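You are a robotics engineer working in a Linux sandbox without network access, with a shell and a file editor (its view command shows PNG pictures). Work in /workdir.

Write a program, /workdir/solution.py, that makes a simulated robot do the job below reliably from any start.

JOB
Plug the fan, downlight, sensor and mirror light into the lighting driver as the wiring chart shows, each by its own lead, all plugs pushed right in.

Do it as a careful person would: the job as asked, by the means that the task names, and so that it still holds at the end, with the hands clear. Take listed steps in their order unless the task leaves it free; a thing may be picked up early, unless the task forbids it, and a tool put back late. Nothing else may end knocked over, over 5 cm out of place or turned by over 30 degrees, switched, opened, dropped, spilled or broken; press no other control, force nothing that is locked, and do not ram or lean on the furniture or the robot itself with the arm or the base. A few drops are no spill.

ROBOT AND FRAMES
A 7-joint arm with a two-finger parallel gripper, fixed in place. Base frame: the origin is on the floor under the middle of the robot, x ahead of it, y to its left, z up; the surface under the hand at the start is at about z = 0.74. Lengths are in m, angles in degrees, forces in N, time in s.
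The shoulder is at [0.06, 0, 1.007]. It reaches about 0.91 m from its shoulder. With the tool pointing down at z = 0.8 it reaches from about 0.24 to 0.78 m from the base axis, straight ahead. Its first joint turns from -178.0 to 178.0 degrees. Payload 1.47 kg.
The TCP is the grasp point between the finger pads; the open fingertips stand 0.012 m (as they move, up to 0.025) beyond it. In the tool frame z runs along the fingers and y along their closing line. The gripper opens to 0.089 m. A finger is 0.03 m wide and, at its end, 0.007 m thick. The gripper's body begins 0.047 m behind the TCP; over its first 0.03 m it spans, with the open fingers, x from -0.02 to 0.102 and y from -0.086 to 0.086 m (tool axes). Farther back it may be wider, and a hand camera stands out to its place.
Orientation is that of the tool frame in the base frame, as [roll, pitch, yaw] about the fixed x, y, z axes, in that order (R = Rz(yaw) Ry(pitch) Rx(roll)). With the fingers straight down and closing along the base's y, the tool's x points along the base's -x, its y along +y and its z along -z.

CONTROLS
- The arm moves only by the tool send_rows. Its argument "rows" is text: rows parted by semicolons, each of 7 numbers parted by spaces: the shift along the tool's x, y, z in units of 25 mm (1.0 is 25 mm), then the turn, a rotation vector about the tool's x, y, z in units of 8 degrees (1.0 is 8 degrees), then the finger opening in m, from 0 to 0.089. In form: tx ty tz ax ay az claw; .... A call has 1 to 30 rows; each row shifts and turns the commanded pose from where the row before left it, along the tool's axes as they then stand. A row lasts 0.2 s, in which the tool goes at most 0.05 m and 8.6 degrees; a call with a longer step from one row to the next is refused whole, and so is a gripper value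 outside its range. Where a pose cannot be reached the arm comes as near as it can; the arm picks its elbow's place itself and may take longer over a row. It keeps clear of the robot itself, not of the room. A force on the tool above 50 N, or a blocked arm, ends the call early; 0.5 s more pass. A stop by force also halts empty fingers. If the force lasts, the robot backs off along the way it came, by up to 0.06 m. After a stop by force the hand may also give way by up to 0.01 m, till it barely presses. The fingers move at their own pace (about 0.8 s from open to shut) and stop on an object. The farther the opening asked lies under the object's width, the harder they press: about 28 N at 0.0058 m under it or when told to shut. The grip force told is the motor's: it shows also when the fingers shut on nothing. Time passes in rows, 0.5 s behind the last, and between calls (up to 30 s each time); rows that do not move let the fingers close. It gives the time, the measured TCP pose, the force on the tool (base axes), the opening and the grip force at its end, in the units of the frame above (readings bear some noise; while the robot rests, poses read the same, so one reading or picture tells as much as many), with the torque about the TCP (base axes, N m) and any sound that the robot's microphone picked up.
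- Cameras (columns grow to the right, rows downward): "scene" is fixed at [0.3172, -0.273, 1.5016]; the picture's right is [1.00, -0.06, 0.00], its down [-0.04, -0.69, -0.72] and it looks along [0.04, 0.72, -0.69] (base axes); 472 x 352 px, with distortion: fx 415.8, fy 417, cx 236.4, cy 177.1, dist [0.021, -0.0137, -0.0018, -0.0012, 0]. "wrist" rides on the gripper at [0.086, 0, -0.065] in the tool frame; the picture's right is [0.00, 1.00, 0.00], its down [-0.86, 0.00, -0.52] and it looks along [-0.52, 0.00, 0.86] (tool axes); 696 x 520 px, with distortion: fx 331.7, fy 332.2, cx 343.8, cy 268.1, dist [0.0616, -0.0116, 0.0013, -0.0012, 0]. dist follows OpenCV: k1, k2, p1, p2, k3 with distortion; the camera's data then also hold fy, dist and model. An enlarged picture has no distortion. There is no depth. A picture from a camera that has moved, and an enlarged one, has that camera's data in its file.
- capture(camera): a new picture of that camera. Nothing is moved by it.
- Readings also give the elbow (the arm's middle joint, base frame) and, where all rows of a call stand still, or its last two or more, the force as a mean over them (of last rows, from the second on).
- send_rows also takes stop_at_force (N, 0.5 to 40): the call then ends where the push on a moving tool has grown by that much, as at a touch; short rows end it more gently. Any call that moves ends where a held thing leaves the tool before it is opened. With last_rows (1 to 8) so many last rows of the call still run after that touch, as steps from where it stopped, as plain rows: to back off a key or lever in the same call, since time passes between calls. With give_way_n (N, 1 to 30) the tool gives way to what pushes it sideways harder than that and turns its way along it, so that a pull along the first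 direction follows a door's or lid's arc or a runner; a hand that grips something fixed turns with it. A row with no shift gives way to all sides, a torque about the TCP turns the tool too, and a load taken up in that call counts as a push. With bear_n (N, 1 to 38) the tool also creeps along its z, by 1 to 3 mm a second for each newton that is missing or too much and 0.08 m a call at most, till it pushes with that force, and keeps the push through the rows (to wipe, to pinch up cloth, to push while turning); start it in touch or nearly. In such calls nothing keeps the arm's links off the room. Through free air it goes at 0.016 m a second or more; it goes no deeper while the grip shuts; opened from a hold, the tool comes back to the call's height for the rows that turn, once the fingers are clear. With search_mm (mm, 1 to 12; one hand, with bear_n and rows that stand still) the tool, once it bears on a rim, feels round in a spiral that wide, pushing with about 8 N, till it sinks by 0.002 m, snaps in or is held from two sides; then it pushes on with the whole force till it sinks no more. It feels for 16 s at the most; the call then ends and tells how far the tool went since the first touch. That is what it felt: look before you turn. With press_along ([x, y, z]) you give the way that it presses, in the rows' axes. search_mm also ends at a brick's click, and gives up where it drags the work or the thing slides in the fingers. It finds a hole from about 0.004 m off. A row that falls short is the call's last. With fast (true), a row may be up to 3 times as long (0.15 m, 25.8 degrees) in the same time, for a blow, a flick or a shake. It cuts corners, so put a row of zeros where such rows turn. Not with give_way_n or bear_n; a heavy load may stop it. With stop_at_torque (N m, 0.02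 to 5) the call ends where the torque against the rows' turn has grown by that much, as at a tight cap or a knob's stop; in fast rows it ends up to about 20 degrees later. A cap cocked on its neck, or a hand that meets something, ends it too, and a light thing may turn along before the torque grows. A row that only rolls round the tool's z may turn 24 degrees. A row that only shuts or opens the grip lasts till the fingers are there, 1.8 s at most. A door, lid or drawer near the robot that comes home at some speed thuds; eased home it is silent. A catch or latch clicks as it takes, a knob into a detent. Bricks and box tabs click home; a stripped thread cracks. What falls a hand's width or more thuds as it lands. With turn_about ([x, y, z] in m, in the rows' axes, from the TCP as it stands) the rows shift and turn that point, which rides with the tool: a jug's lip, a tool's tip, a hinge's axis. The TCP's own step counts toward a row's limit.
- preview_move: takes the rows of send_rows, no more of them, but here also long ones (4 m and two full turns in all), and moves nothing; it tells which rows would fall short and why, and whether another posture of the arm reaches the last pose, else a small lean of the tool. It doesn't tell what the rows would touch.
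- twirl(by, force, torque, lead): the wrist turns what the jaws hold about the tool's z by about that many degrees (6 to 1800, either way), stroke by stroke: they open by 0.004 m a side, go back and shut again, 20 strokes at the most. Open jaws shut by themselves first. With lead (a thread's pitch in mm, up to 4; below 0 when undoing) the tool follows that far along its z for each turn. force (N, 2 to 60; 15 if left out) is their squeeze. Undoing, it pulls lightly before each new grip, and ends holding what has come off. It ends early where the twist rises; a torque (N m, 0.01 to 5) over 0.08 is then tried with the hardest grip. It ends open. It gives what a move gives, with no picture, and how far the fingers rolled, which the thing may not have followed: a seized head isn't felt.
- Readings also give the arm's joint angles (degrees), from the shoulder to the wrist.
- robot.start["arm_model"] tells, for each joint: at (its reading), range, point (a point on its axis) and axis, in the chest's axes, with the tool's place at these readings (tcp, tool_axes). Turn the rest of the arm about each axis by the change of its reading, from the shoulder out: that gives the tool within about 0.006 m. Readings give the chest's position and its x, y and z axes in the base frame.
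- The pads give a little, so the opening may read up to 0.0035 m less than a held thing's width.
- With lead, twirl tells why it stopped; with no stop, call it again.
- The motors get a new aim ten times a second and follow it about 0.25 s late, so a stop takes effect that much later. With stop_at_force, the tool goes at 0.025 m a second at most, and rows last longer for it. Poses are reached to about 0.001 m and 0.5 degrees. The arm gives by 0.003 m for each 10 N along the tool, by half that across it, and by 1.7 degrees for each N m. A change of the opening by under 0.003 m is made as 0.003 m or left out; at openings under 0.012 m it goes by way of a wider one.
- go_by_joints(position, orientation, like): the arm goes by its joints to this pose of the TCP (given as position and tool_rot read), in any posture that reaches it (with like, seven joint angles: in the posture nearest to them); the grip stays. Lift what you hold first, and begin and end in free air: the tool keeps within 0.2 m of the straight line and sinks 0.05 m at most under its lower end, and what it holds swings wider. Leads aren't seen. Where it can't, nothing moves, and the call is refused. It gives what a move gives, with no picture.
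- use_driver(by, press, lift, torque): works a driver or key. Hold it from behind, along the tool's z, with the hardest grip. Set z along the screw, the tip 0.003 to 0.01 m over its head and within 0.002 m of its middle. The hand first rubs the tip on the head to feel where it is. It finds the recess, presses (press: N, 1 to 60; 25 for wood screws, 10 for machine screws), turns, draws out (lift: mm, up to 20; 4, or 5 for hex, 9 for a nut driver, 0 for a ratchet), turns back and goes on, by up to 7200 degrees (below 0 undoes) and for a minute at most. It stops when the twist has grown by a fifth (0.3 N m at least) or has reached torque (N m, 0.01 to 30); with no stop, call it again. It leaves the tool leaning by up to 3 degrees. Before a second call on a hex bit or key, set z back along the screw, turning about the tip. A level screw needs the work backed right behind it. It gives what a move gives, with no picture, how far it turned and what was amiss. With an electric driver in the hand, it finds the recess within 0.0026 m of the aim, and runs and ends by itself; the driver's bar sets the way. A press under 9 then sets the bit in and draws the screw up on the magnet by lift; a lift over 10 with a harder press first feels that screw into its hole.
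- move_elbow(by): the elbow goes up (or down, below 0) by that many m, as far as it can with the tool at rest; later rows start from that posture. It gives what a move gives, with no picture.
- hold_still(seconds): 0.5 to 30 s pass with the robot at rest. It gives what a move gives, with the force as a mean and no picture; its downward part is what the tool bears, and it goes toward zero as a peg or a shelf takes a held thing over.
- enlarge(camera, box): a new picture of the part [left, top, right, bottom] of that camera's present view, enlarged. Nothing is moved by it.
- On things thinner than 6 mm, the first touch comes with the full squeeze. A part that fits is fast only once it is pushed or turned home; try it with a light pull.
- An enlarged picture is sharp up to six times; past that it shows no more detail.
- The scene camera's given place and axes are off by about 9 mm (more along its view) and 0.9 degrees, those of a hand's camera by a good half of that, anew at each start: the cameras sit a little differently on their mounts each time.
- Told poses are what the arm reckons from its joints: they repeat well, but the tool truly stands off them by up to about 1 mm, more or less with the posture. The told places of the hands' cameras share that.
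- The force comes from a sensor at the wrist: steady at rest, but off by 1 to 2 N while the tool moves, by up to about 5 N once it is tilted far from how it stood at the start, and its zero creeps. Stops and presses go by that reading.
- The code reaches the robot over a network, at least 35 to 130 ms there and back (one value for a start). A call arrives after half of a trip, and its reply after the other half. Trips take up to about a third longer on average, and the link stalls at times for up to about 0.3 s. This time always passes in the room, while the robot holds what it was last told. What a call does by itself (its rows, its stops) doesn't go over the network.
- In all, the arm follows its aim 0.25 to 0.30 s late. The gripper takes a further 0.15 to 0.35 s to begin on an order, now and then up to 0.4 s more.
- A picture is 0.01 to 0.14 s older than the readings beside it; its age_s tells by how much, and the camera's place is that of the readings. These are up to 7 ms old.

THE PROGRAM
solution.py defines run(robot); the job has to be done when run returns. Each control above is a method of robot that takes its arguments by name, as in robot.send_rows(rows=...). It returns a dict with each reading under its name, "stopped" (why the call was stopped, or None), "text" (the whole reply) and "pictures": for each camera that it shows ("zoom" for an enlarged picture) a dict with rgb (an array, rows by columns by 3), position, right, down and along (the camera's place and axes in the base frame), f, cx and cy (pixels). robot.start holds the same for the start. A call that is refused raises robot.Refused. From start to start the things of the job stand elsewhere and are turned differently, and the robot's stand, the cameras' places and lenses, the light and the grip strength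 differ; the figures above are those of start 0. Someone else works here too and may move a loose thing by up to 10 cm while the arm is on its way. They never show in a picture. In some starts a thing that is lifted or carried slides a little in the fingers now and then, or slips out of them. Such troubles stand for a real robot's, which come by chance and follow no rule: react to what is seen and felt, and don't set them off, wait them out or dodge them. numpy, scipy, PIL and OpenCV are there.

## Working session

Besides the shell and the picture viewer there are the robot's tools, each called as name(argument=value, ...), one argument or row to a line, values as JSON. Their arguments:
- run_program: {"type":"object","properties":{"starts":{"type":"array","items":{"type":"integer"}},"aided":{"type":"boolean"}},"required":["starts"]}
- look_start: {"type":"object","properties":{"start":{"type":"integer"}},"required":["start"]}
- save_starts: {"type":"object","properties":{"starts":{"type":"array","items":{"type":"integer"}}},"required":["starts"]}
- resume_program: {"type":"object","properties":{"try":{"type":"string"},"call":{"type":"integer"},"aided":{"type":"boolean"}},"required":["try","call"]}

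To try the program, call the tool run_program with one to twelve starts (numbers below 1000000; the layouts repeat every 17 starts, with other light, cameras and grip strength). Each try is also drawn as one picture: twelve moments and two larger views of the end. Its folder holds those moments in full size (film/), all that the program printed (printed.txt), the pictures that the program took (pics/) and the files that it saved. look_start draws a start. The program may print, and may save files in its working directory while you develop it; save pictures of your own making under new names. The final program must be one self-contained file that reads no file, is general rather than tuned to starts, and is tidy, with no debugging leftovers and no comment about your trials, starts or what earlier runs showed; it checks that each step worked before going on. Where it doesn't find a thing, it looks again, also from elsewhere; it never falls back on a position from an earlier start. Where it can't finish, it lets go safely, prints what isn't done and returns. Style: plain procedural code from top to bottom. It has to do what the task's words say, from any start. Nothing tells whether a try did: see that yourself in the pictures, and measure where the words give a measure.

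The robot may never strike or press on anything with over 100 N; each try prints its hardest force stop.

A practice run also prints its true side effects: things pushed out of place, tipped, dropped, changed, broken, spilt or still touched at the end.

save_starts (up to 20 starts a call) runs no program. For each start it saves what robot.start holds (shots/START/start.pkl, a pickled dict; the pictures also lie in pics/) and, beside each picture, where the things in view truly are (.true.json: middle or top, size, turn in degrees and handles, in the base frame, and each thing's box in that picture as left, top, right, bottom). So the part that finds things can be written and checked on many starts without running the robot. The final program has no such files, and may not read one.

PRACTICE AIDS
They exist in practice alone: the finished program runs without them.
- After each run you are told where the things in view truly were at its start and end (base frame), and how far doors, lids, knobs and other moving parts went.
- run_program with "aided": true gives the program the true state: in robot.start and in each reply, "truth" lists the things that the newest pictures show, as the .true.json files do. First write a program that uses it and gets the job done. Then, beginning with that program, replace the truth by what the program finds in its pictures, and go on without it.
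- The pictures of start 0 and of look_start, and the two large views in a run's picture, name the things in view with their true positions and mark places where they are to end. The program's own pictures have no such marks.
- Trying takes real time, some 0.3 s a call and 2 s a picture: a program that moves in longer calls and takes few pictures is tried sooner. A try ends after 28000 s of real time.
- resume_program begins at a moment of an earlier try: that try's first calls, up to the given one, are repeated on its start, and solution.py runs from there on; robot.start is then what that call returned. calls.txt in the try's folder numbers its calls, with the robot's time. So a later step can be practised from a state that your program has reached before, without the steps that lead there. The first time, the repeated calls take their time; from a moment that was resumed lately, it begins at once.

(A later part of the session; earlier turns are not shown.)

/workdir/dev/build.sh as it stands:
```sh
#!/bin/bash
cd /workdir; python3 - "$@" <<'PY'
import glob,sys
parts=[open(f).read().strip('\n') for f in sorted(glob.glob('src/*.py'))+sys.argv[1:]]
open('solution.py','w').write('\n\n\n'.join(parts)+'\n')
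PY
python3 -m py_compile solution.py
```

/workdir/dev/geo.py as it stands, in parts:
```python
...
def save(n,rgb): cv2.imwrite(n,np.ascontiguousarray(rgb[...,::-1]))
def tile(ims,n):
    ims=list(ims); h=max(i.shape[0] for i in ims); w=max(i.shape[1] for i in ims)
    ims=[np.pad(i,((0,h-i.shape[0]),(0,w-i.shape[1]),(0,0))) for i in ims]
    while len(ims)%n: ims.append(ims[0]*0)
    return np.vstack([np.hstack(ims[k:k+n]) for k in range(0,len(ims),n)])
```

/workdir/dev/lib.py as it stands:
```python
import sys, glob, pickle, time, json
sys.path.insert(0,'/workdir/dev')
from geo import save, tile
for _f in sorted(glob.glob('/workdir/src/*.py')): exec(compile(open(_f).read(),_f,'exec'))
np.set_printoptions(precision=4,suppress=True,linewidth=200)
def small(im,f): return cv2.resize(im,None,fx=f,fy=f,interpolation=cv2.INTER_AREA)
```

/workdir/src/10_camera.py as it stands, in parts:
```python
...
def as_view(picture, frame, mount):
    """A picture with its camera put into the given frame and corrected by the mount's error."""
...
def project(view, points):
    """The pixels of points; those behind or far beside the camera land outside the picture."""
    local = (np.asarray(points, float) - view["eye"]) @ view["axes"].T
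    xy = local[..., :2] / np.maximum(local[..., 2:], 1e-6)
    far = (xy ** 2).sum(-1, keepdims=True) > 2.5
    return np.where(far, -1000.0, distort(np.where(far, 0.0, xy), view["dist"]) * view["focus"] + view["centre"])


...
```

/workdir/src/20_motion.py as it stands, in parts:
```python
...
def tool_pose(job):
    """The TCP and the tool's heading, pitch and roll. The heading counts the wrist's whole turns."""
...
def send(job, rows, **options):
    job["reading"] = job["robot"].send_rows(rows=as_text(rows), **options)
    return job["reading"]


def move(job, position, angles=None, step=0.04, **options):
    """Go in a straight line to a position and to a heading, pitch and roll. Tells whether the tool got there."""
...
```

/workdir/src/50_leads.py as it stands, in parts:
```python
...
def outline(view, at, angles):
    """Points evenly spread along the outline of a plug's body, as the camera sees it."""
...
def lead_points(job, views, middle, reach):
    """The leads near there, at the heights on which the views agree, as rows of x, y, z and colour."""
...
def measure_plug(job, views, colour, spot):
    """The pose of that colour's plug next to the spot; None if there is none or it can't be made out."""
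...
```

View /workdir/view/a.png

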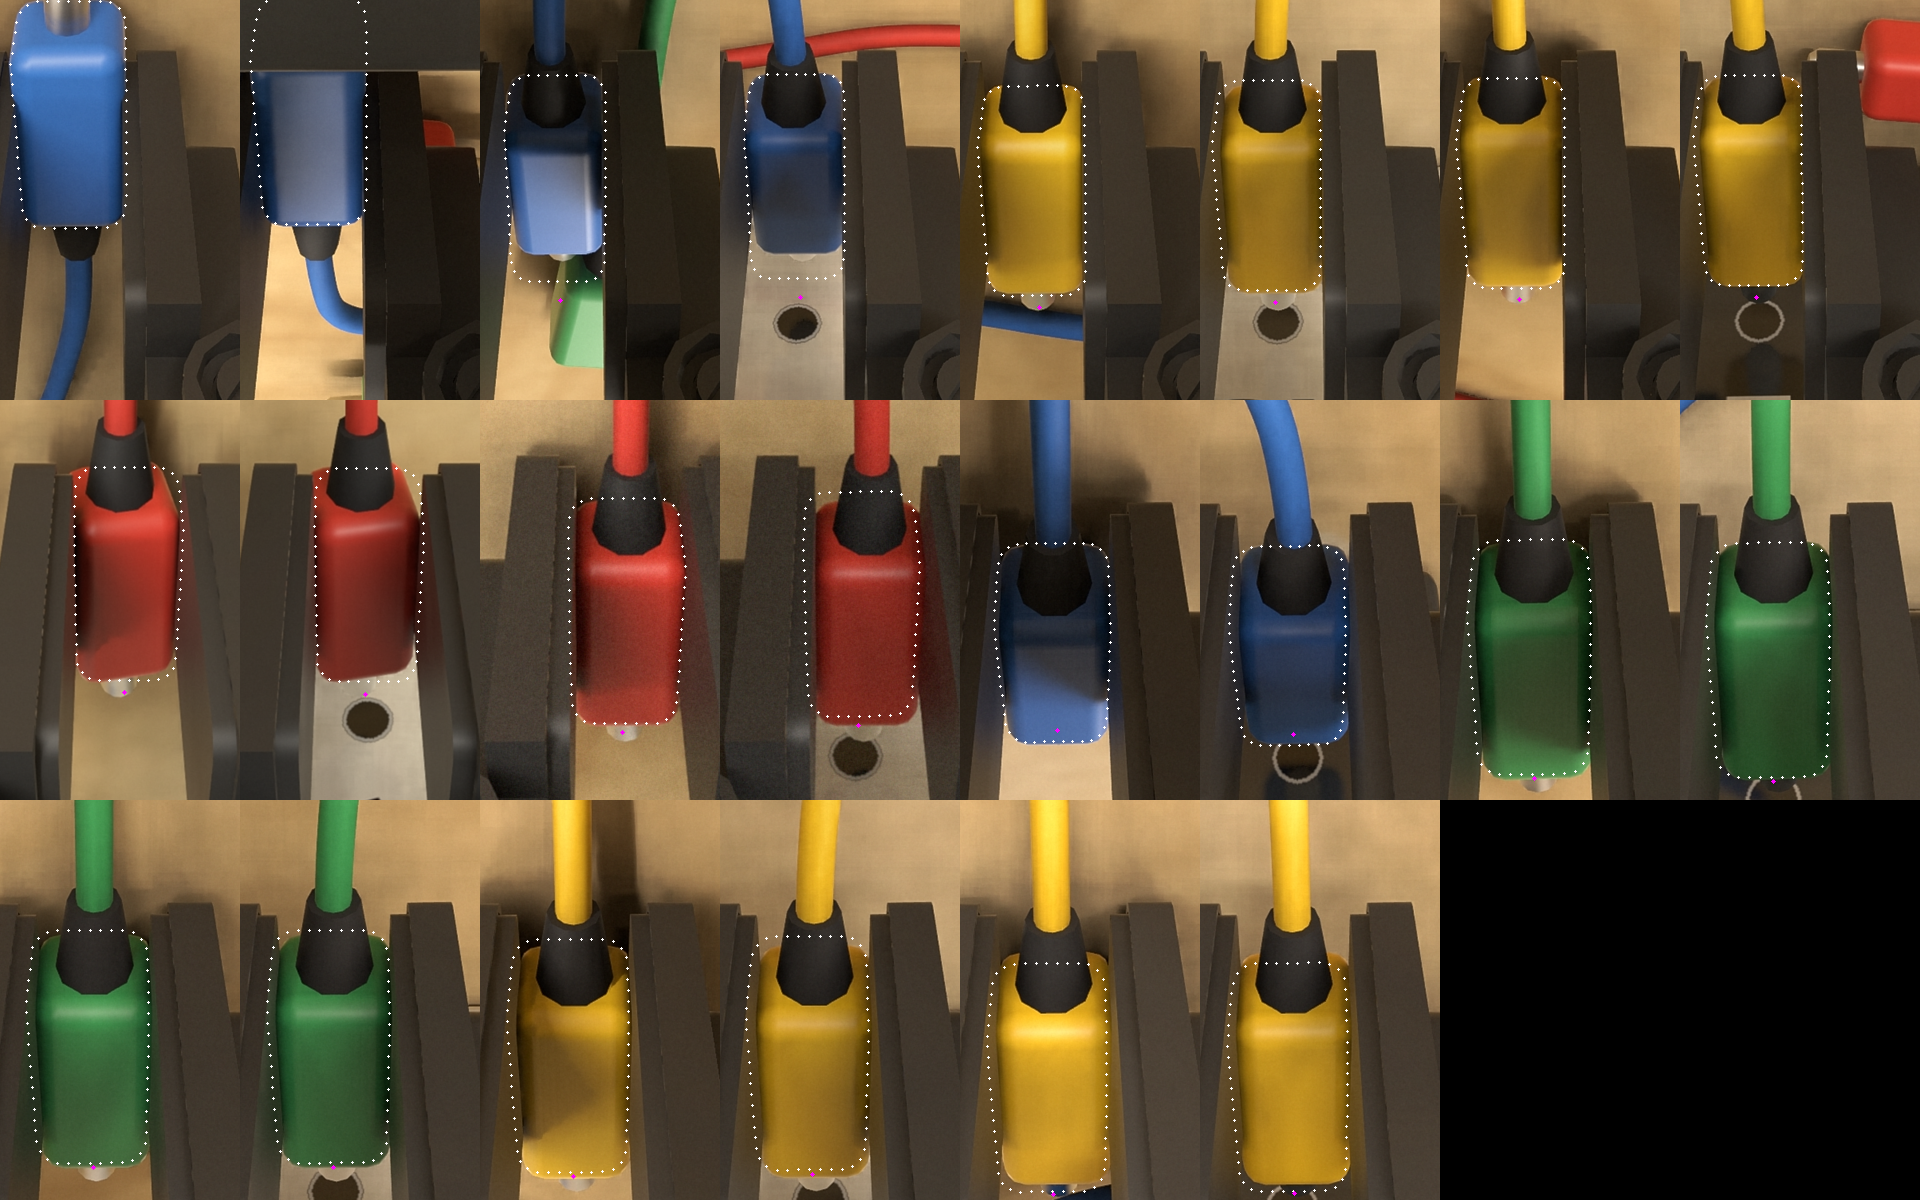

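```bash
cd /workdir && for s in 7 8; do tail -n 3 runs/010_start$s/calls.txt; done; cat > dev/t_close2.py <<'EOF'
exec(open('dev/lib.py').read())
def show(e,refit=True):
    job=dict(frame=e['frame'],mount=e['mount'],table_colour=e['table_colour'],sockets=[dict(at=a,plugged=True) for a in e['plugged']])
    vs=[as_view(p,job['frame'],job['mount']) for p in e['views']]
    pl=measure_plug(job,vs,e['colour'],e['at']) if refit else e['plug']
    at=e['at'] if pl is None else pl['at']
    if pl: print((pl['at']*1000).round(1),pl['angles'].round(1),round(pl['fit'],2))
    else: print(None)
    P=lead_points(job,vs,at,0.06); row=[]
    for v in vs:
        u=project(v,at).astype(int); im=cv2.resize(np.pad(v['rgb'],((60,60),(60,60),(0,0)))[u[1]:u[1]+120,u[0]:u[0]+120],None,fx=2,fy=2)
        if pl:
            for q in outline(v,pl['at'],pl['angles']): cv2.circle(im,tuple(((q-u+60+0.5)*2-0.5).round().astype(int)),0,(255,255,255),-1)
        row.append(im)
    top=np.zeros((240,240),np.float32); ij=np.clip(((at[:2]-P[:,:2])*2000+120).astype(int),0,239); np.maximum.at(top,(ij[:,0],ij[:,1]),P[:,2]+0.003); top=cv2.dilate(top,np.ones((3,3)))
    row.append(cv2.applyColorMap(np.uint8(np.clip(top/0.024,0,1)*255),cv2.COLORMAP_JET)[::-1,::-1,::-1]); return np.hstack(row)
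if __name__=='__main__':
    ims=[]
    for a in sys.argv[1:]:
        d,_,ks=a.partition(':'); L=[e for e in pickle.load(open(d+'/log.pkl','rb')) if e['kind']=='close']
        for k in (map(int,ks.split(',')) if ks else range(len(L))): ims.append(show(L[k]))
    save('view/b.png',tile(ims,2))
EOF
python3 dev/t_close2.py runs/010_start5:2,3,5 runs/010_start12:5
```

```text
48 62.6 s enlarge
49 65.6 s send_rows
50 74.6 s send_rows
49 67.1 s enlarge
50 69.6 s send_rows
51 86.8 s send_rows
[-128.7    8.2    8.9] [103.8  15.2 -26.5] 0.81
[-185.4   40.     7. ] [97.6  0.   0.2] 0.84
[-133.   156.2    7. ] [36.2  0.   0.7] 0.92
[-106.3   -4.4    7. ] [-24.1   0.   -3.7] 0.92
```

View /workdir/view/b.png

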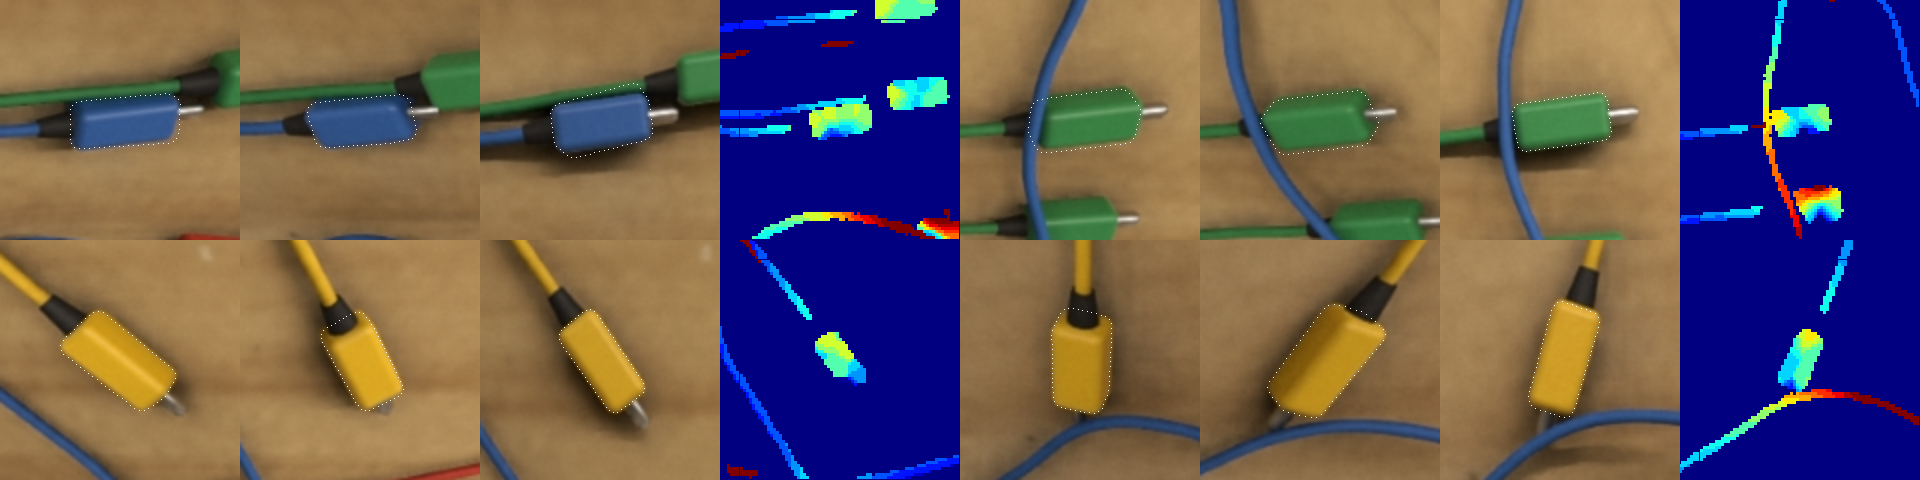

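```bash
cd /workdir && python3 - <<'EOF'
exec(open('dev/lib.py').read())
for s,P in ((7,[0.169,0.756,0.776]),(8,[0.206,0.651,0.777])):
    L=pickle.load(open(f'runs/010_start{s}/log.pkl','rb')); e=L[-1]; o,B=e['frame']
    print((np.array(P)-o)@B, e['pose'], o)
EOF
cat > dev/run_r1.py <<'EOF'
def run(robot):
    print(robot.start['text'])
    r=robot.send_rows(rows="0 0 0 0 0 0 0; 0 0 0 0 0 0 0; 0 0 0 0 0 0 0",bear_n=20,search_mm=4,press_along=[-1,0,0]); print(r['text']); print(r.keys())
    robot.enlarge(camera='wrist',box=[250,270,440,470])
EOF
dev/build.sh dev/run_r1.py
```

```text
[-0.0199  0.325   0.035 ] (array([-0.0376,  0.318 ,  0.0606]), array([-0.2873, -0.3107, 15.0998])) [0.4129 0.5403 0.741 ]
[-0.0182  0.3241  0.0378] (array([-0.0379,  0.3259,  0.0556]), array([-0.7074, -0.1   , -0.1   ])) [0.4481 0.4348 0.7392]
```

resume_program(
  try="010_start8",
  call=50,
  aided=true,
)

```text
start 8: the program ran to its end; ended at 87 s after 2 calls; force stops 0; side effects: lv red lead b is still touched; picture: runs/011_start8/film.png
truly, at the start (base frame, m): blue lead middle [0.577, 0.145, 0.743]; blue plug middle [0.479, 0.253, 0.747], turned -30.0 degrees; blue plug middle [0.512, 0.279, 0.747], turned 116.0 degrees; yellow lead middle [0.167, 0.446, 0.745]; yellow plug middle [0.243, 0.314, 0.747], turned 95.0 degrees; yellow plug middle [0.259, 0.344, 0.747], turned -64.0 degrees; red lead middle [0.223, 0.437, 0.743]; red plug middle [0.343, 0.356, 0.747], turned 154.0 degrees; red plug middle [0.364, 0.392, 0.747], turned 126.0 degrees; green lead middle [0.546, 0.121, 0.744]; green plug middle [0.416, 0.185, 0.747], turned -49.0 degrees; green plug middle [0.436, 0.222, 0.747], turned -78.0 degrees
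truly, at the end (base frame, m): blue lead middle [0.577, 0.145, 0.743]; blue plug middle [0.479, 0.253, 0.747], turned -30.0 degrees; blue plug middle [0.512, 0.279, 0.747], turned 116.0 degrees; yellow lead middle [0.129, 0.411, 0.744]; yellow plug middle [0.245, 0.313, 0.747], turned -130.0 degrees; yellow plug middle [0.256, 0.35, 0.747], turned -79.0 degrees; red lead middle [0.153, 0.47, 0.749]; red plug middle [0.324, 0.366, 0.747], turned 32.0 degrees; red plug middle [0.206, 0.651, 0.777], turned -21.0 degrees; green lead middle [0.546, 0.121, 0.744]; green plug middle [0.416, 0.185, 0.747], turned -49.0 degrees; green plug middle [0.436, 0.222, 0.747], turned -78.0 degrees; wiring chart middle [0.537, 0.688, 0.873], turned -50.0 degrees
time_s: 69.6
position: [0.196, 0.6421, 0.7948]
tool_rot: [179.8, 0.3, -135.8]
contact_force: [0.7, -1.2, 0.1]
wrist_torque: [-0.04, -0.05, -0.06]
grip_width: 0.014
grasp_force: 27.8
joint angles: [49.4, 57.4, 45.2, 74.3, -41.4, 64.5, -125.7]
elbow: [0.2051, 0.2271, 1.134]
joints allow a turn about the tool's z of: [340.0, -50.0]
chest position: [0.0002, 0.0, 1.0069]
chest axes: [[1.0, 0.0, 0.0], [0.0, 1.0, 0.0], [0.0, 0.0, 1.0]]
stopped in row 9: the force on the tool changed by as much as was asked; the commanded pose now lies on the row's line, as far along as the tool got
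time_s: 86.8
position: [0.2027, 0.6448, 0.796]
tool_rot: [175.2, -1.9, -134.0]
contact_force: [-11.8, -5.2, 0.7]
mean force: [-5.37, -5.44, -0.26]
wrist_torque: [-0.1, 0.19, 0.15]
grip_width: 0.014
grasp_force: 28.3
joint angles: [46.4, 58.7, 47.1, 73.8, -38.4, 63.1, -131.0]
elbow: [0.2172, 0.2209, 1.1289]
joints allow a turn about the tool's z of: [340.0, -50.0]
the tool went since the first touch: [0.005, 0.0008, 0.0013]
chest position: [-0.0, -0.0001, 1.0069]
chest axes: [[1.0, 0.0, 0.0003], [0.0, 1.0, 0.0001], [-0.0003, -0.0001, 1.0]]
dict_keys(['stopped', 'text', 'time_s', 'position', 'tool_rot', 'contact_force', 'mean force', 'wrist_torque', 'grip_width', 'grasp_force', 'joint angles', 'elbow', "joints allow a turn about the tool's z of", 'the tool went since the first touch', 'chest position', 'chest axes', 'truth', 'pictures'])
```

```bash
cd /workdir && python3 - <<'EOF'
exec(open('dev/lib.py').read())
L=pickle.load(open('runs/010_start8/log.pkl','rb')); e=L[-1]
open('dev/run_r1.py','w').write(f'''
def run(robot):
    job={{'robot':robot,'reading':robot.start,'frame':(np.array({e['frame'][0].tolist()}),np.array({e['frame'][1].tolist()})),'claw':0.0}}
    np.set_printoptions(precision=1,suppress=True)
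    p0,a0=tool_pose(job); B=job['frame'][1]; S=p0+[0.016,0,0]
    def rep(n):
        r=job['reading']; p,a=tool_pose(job); print(n,(p-S)*1000,a-a0,np.array(r['contact_force'])@B,r.get('heard',''),(r['stopped'] or '')[:25])
    for k in range(6,23,2):
        move(job,p0+[k/1000,0,0],a0,step=0.001); rep(k-16)
    move(job,S,a0,step=0.001); rep('rest')
    for k in (1,2,3,4,6,9):
        move(job,S-[k/1000,0,0],a0,step=0.001); rep(-k)
    for off in ((1.5,0),(0,1.5),(0,-1.5),(-2.5,0),(0,2.5),(0,-2.5)):
        o=np.array([0,*off])/1000
        move(job,p0,a0,step=0.002); move(job,p0+o,a0); move(job,S+o+[0.006,0,0],a0,step=0.001,stop_at_force=25); rep(off)
        move(job,tool_pose(job)[0]-[0.016,0,0],a0,step=0.002)
''')
EOF
dev/build.sh dev/run_r1.py
```

```text
(no output)
```

resume_program(
  try="010_start8",
  call=49,
  aided=true,
)

```text
start 8: the program ran to its end; ended at 156 s after 40 calls; force stops 0; side effects: lv red lead b is still touched; picture: runs/012_start8/film.png
truly, at the start (base frame, m): blue lead middle [0.577, 0.145, 0.743]; blue plug middle [0.479, 0.253, 0.747], turned -30.0 degrees; blue plug middle [0.512, 0.279, 0.747], turned 116.0 degrees; yellow lead middle [0.167, 0.446, 0.745]; yellow plug middle [0.243, 0.314, 0.747], turned 95.0 degrees; yellow plug middle [0.259, 0.344, 0.747], turned -64.0 degrees; red lead middle [0.223, 0.437, 0.743]; red plug middle [0.343, 0.356, 0.747], turned 154.0 degrees; red plug middle [0.364, 0.392, 0.747], turned 126.0 degrees; green lead middle [0.546, 0.121, 0.744]; green plug middle [0.416, 0.185, 0.747], turned -49.0 degrees; green plug middle [0.436, 0.222, 0.747], turned -78.0 degrees
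truly, at the end (base frame, m): blue lead middle [0.577, 0.145, 0.743]; blue plug middle [0.479, 0.253, 0.747], turned -30.0 degrees; blue plug middle [0.512, 0.279, 0.747], turned 116.0 degrees; yellow lead middle [0.124, 0.4, 0.743]; yellow plug middle [0.245, 0.313, 0.747], turned -123.0 degrees; yellow plug middle [0.256, 0.349, 0.747], turned -106.0 degrees; red lead middle [0.146, 0.462, 0.748]; red plug middle [0.324, 0.367, 0.747], turned 154.0 degrees; red plug middle [0.19, 0.639, 0.774], turned 9.0 degrees; green lead middle [0.546, 0.121, 0.744]; green plug middle [0.416, 0.185, 0.747], turned -49.0 degrees; green plug middle [0.436, 0.222, 0.747], turned -78.0 degrees; wiring chart middle [0.537, 0.688, 0.873], turned -50.0 degrees
-10 [-9.8 -0.6 -0.4] [-0.1 -0.1 -0.2] [-1.1 -2.1  0.8]  
-8 [-9.3 -0.8 -0.3] [-0.2  0.1  0.2] [-4.4 -4.1  0.5]  
-6 [-7.7 -0.4  0.1] [ 0.  -0.4 -0.3] [-9.1 -7.7  2.1]  
-4 [-6.9 -0.8  0.2] [ 0.1 -0.6 -0.2] [-15.6 -11.    4.8]  
-2 [-0.4 -0.8 -0.2] [-0.3  0.1 -0.1] [-13.8 -11.5   4.5] snap 
0 [-0.2 -1.1 -0.2] [ 0.2  0.  -0.1] [-13.9 -12.1   4.4]  
2 [-0.2 -0.8 -0.1] [-0.3 -0.1 -0.1] [-18.7 -15.8   5.6]  
4 [ 0.1 -0.6 -0.4] [ 0.  -0.4 -0.4] [-28.4 -20.9   8.9]  
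6 [ 3.9 -0.6 -1.5] [ 0.2 -0.9 -0.4] [-31.  -22.1   7.6]  
rest [ 3.9 -1.  -2.3] [0.  0.6 0.2] [-22.6 -18.8   2.6]  
-1 [ 3.9 -1.1 -2.3] [-0.2  0.6  0.5] [-11.1 -15.3  -3.1]  
-2 [ 3.9 -1.1 -2.1] [-0.2  0.3  0.3] [  2.1 -10.  -10.1]  
-3 [-5.7 11.1 11.9] [0.9 0.9 0.8] [-0.5  0.1 -0.5] pop 
-4 [-4.  -1.  -0.1] [ 0.  -0.1 -0.1] [-2.6 -0.1 -0.2]  
-6 [-5.7 -2.4 -2.1] [ 0.  -0.1 -0.1] [-0.1  0.2 -0.1]  
-9 [-9.5  0.3 -0.2] [ 0.  -0.1 -0.1] [ 0.   0.  -0.2]  
(1.5, 0) [-4.  -0.4  0.1] [-0.4 -0.9 -0.5] [-4.7 -4.   2.8]  stopped in row 23: the fo
(0, 1.5) [ 3.2 -1.1 -0.1] [ 0.2 -0.5 -0.2] [-8.3 -3.1  1.3] snap 
(0, -1.5) [ 0.1 -0.7  0.1] [-0.4 -0.5 -0.4] [-14.6  -5.9   6.4]  
(-2.5, 0) [-0.1 -1.3  0.1] [ 0.3 -0.5 -0.4] [-13.2  -2.9   4.3]  
(0, 2.5) [ 0.1 -0.8  0. ] [ 0.1 -0.8 -0.6] [-13.9  -7.    2.4]  
(0, -2.5) [-5.   0.6 -1.8] [-0.2 -0.4 -0.7] [-2.2 -0.9  1.3]  stopped in row 23: the fo
```

```bash
cd /workdir && python3 - <<'EOF'
s=open('dev/run_r1.py').read()
s=s[:s.index("    for k in range(6,23,2)")]+'''    for off in ((0,0),(2,0),(-1,2),(0,-2),(-3,0),(0,3.5)):
        o=np.array([0,*off])/1000
        move(job,p0,a0,step=0.002); move(job,p0+o,a0); move(job,S+o+[0.002,0,0],a0,step=0.001,stop_at_force=6); rep(off)
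        send(job,[[0]*7]*8,bear_n=24,press_along=[-1,0,0]); rep('  push')
        send(job,[[0]*7]*5,give_way_n=2); rep('  relax')
        move(job,tool_pose(job)[0]-[0.016,0,0],step=0.001,stop_at_force=30); rep('  pull')
'''
open('dev/run_r1.py','w').write(s)
EOF
dev/build.sh dev/run_r1.py
```

```text
(no output)
```

resume_program(
  try="010_start8",
  call=49,
  aided=true,
)

```text
start 8: the program ran to its end; ended at 149 s after 36 calls; force stops 0; side effects: lv red lead b is still touched; picture: runs/013_start8/film.png
truly, at the start (base frame, m): blue lead middle [0.577, 0.145, 0.743]; blue plug middle [0.479, 0.253, 0.747], turned -30.0 degrees; blue plug middle [0.512, 0.279, 0.747], turned 116.0 degrees; yellow lead middle [0.167, 0.446, 0.745]; yellow plug middle [0.243, 0.314, 0.747], turned 95.0 degrees; yellow plug middle [0.259, 0.344, 0.747], turned -64.0 degrees; red lead middle [0.223, 0.437, 0.743]; red plug middle [0.343, 0.356, 0.747], turned 154.0 degrees; red plug middle [0.364, 0.392, 0.747], turned 126.0 degrees; green lead middle [0.546, 0.121, 0.744]; green plug middle [0.416, 0.185, 0.747], turned -49.0 degrees; green plug middle [0.436, 0.222, 0.747], turned -78.0 degrees
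truly, at the end (base frame, m): blue lead middle [0.577, 0.145, 0.743]; blue plug middle [0.479, 0.253, 0.747], turned -30.0 degrees; blue plug middle [0.512, 0.279, 0.747], turned 116.0 degrees; yellow lead middle [0.124, 0.402, 0.743]; yellow plug middle [0.245, 0.313, 0.747], turned -119.0 degrees; yellow plug middle [0.256, 0.349, 0.747], turned -109.0 degrees; red lead middle [0.15, 0.468, 0.748]; red plug middle [0.324, 0.367, 0.747], turned 93.0 degrees; red plug middle [0.199, 0.647, 0.78], turned -135.0 degrees; green lead middle [0.546, 0.121, 0.744]; green plug middle [0.416, 0.185, 0.747], turned -49.0 degrees; green plug middle [0.436, 0.222, 0.747], turned -78.0 degrees; wiring chart middle [0.537, 0.688, 0.873], turned -50.0 degrees
(0, 0) [-10.1  -1.   -0.3] [ 0.   0.  -0.1] [-1.1 -0.8  0.5]  stopped in row 9: the for
  push [ 0.3 -0.9 -0.2] [ 0.  -1.1 -0.5] [-24.3 -11.4   8.1] snap 
  relax [ 0.3 -0.9 -0.2] [ 0.  -1.1 -0.5] [-24.1 -11.4   8. ]  
  pull [-1.2 -1.3 -0.8] [-0.1  0.1  0.3] [ 7.8  1.6 -4.4]  
(2, 0) [-8.8 -0.7 -0.8] [-0.5 -0.2 -0.2] [-2.1 -2.5  0.8]  stopped in row 10: the fo
  push [ 0.4 -0.7 -0.5] [ 0.  -1.2 -0.7] [-25.2 -12.7   9. ] snap 
  relax [ 0.4 -0.7 -0.5] [ 0.  -1.2 -0.7] [-25.1 -12.7   8.8]  
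  pull [-0.8 -1.3 -0.9] [-0.   0.3 -0.2] [ 7.9 -0.  -3.7]  
(-1, 2) [-9.5 -1.4  0.3] [ 0.  -0.4  0. ] [-0.9  0.1 -1.1]  stopped in row 12: the fo
  push [ 0.6 -1.1  0.5] [ 0.2 -1.5 -0.7] [-24.7  -9.4   4. ] snap 
  relax [ 0.6 -1.1  0.5] [ 0.2 -1.5 -0.7] [-24.6  -9.3   4. ]  
  pull [-0.5 -1.5  0. ] [ 0.1 -0.3  0.3] [ 7.8  3.7 -9.6]  
(0, -2) [-8.7 -0.9 -0.8] [-0.1 -0.1 -0.3] [-1.5 -1.1  2.2]  stopped in row 10: the fo
  push [ 0.8 -0.9 -0.5] [-0.1 -0.9 -0.6] [-24.5 -11.4  10.7] snap 
  relax [ 0.8 -0.9 -0.5] [-0.1 -0.9 -0.6] [-24.6 -11.5  10.6]  
  pull [-0.8 -1.1 -1.1] [-0.1  0.7  0.2] [ 7.8  1.6 -1.5]  
(-3, 0) [-9.1 -1.5 -1.2] [ 0.1 -0.2  0.1] [-1.3  1.6 -0.4]  stopped in row 12: the fo
  push [ 1.  -1.  -0.3] [ 0.3 -1.6 -0.4] [-24.6  -5.9   6.1] snap 
  relax [ 1.  -1.  -0.3] [ 0.4 -1.6 -0.4] [-24.6  -5.9   6. ]  
  pull [ 0.1 -1.6 -1.1] [0.1 0.  0.4] [ 7.5  7.5 -5.4]  
(0, 3.5) [-8.6  0.8  2.7] [ 0.1 -0.4 -0.3] [-1.1 -0.1 -0.2]  stopped in row 12: the fo
  push [-8.3  2.9  1.3] [ 0.4 -1.1 -0.6] [-23.8  -6.    4.2]  
  relax [-8.3  2.9  1.3] [ 0.4 -1.1 -0.6] [-23.8  -6.    4.3]  
  pull [-11.    0.5   3.2] [ 0.1  0.  -0.3] [ 0.1  0.1 -0.4]
```

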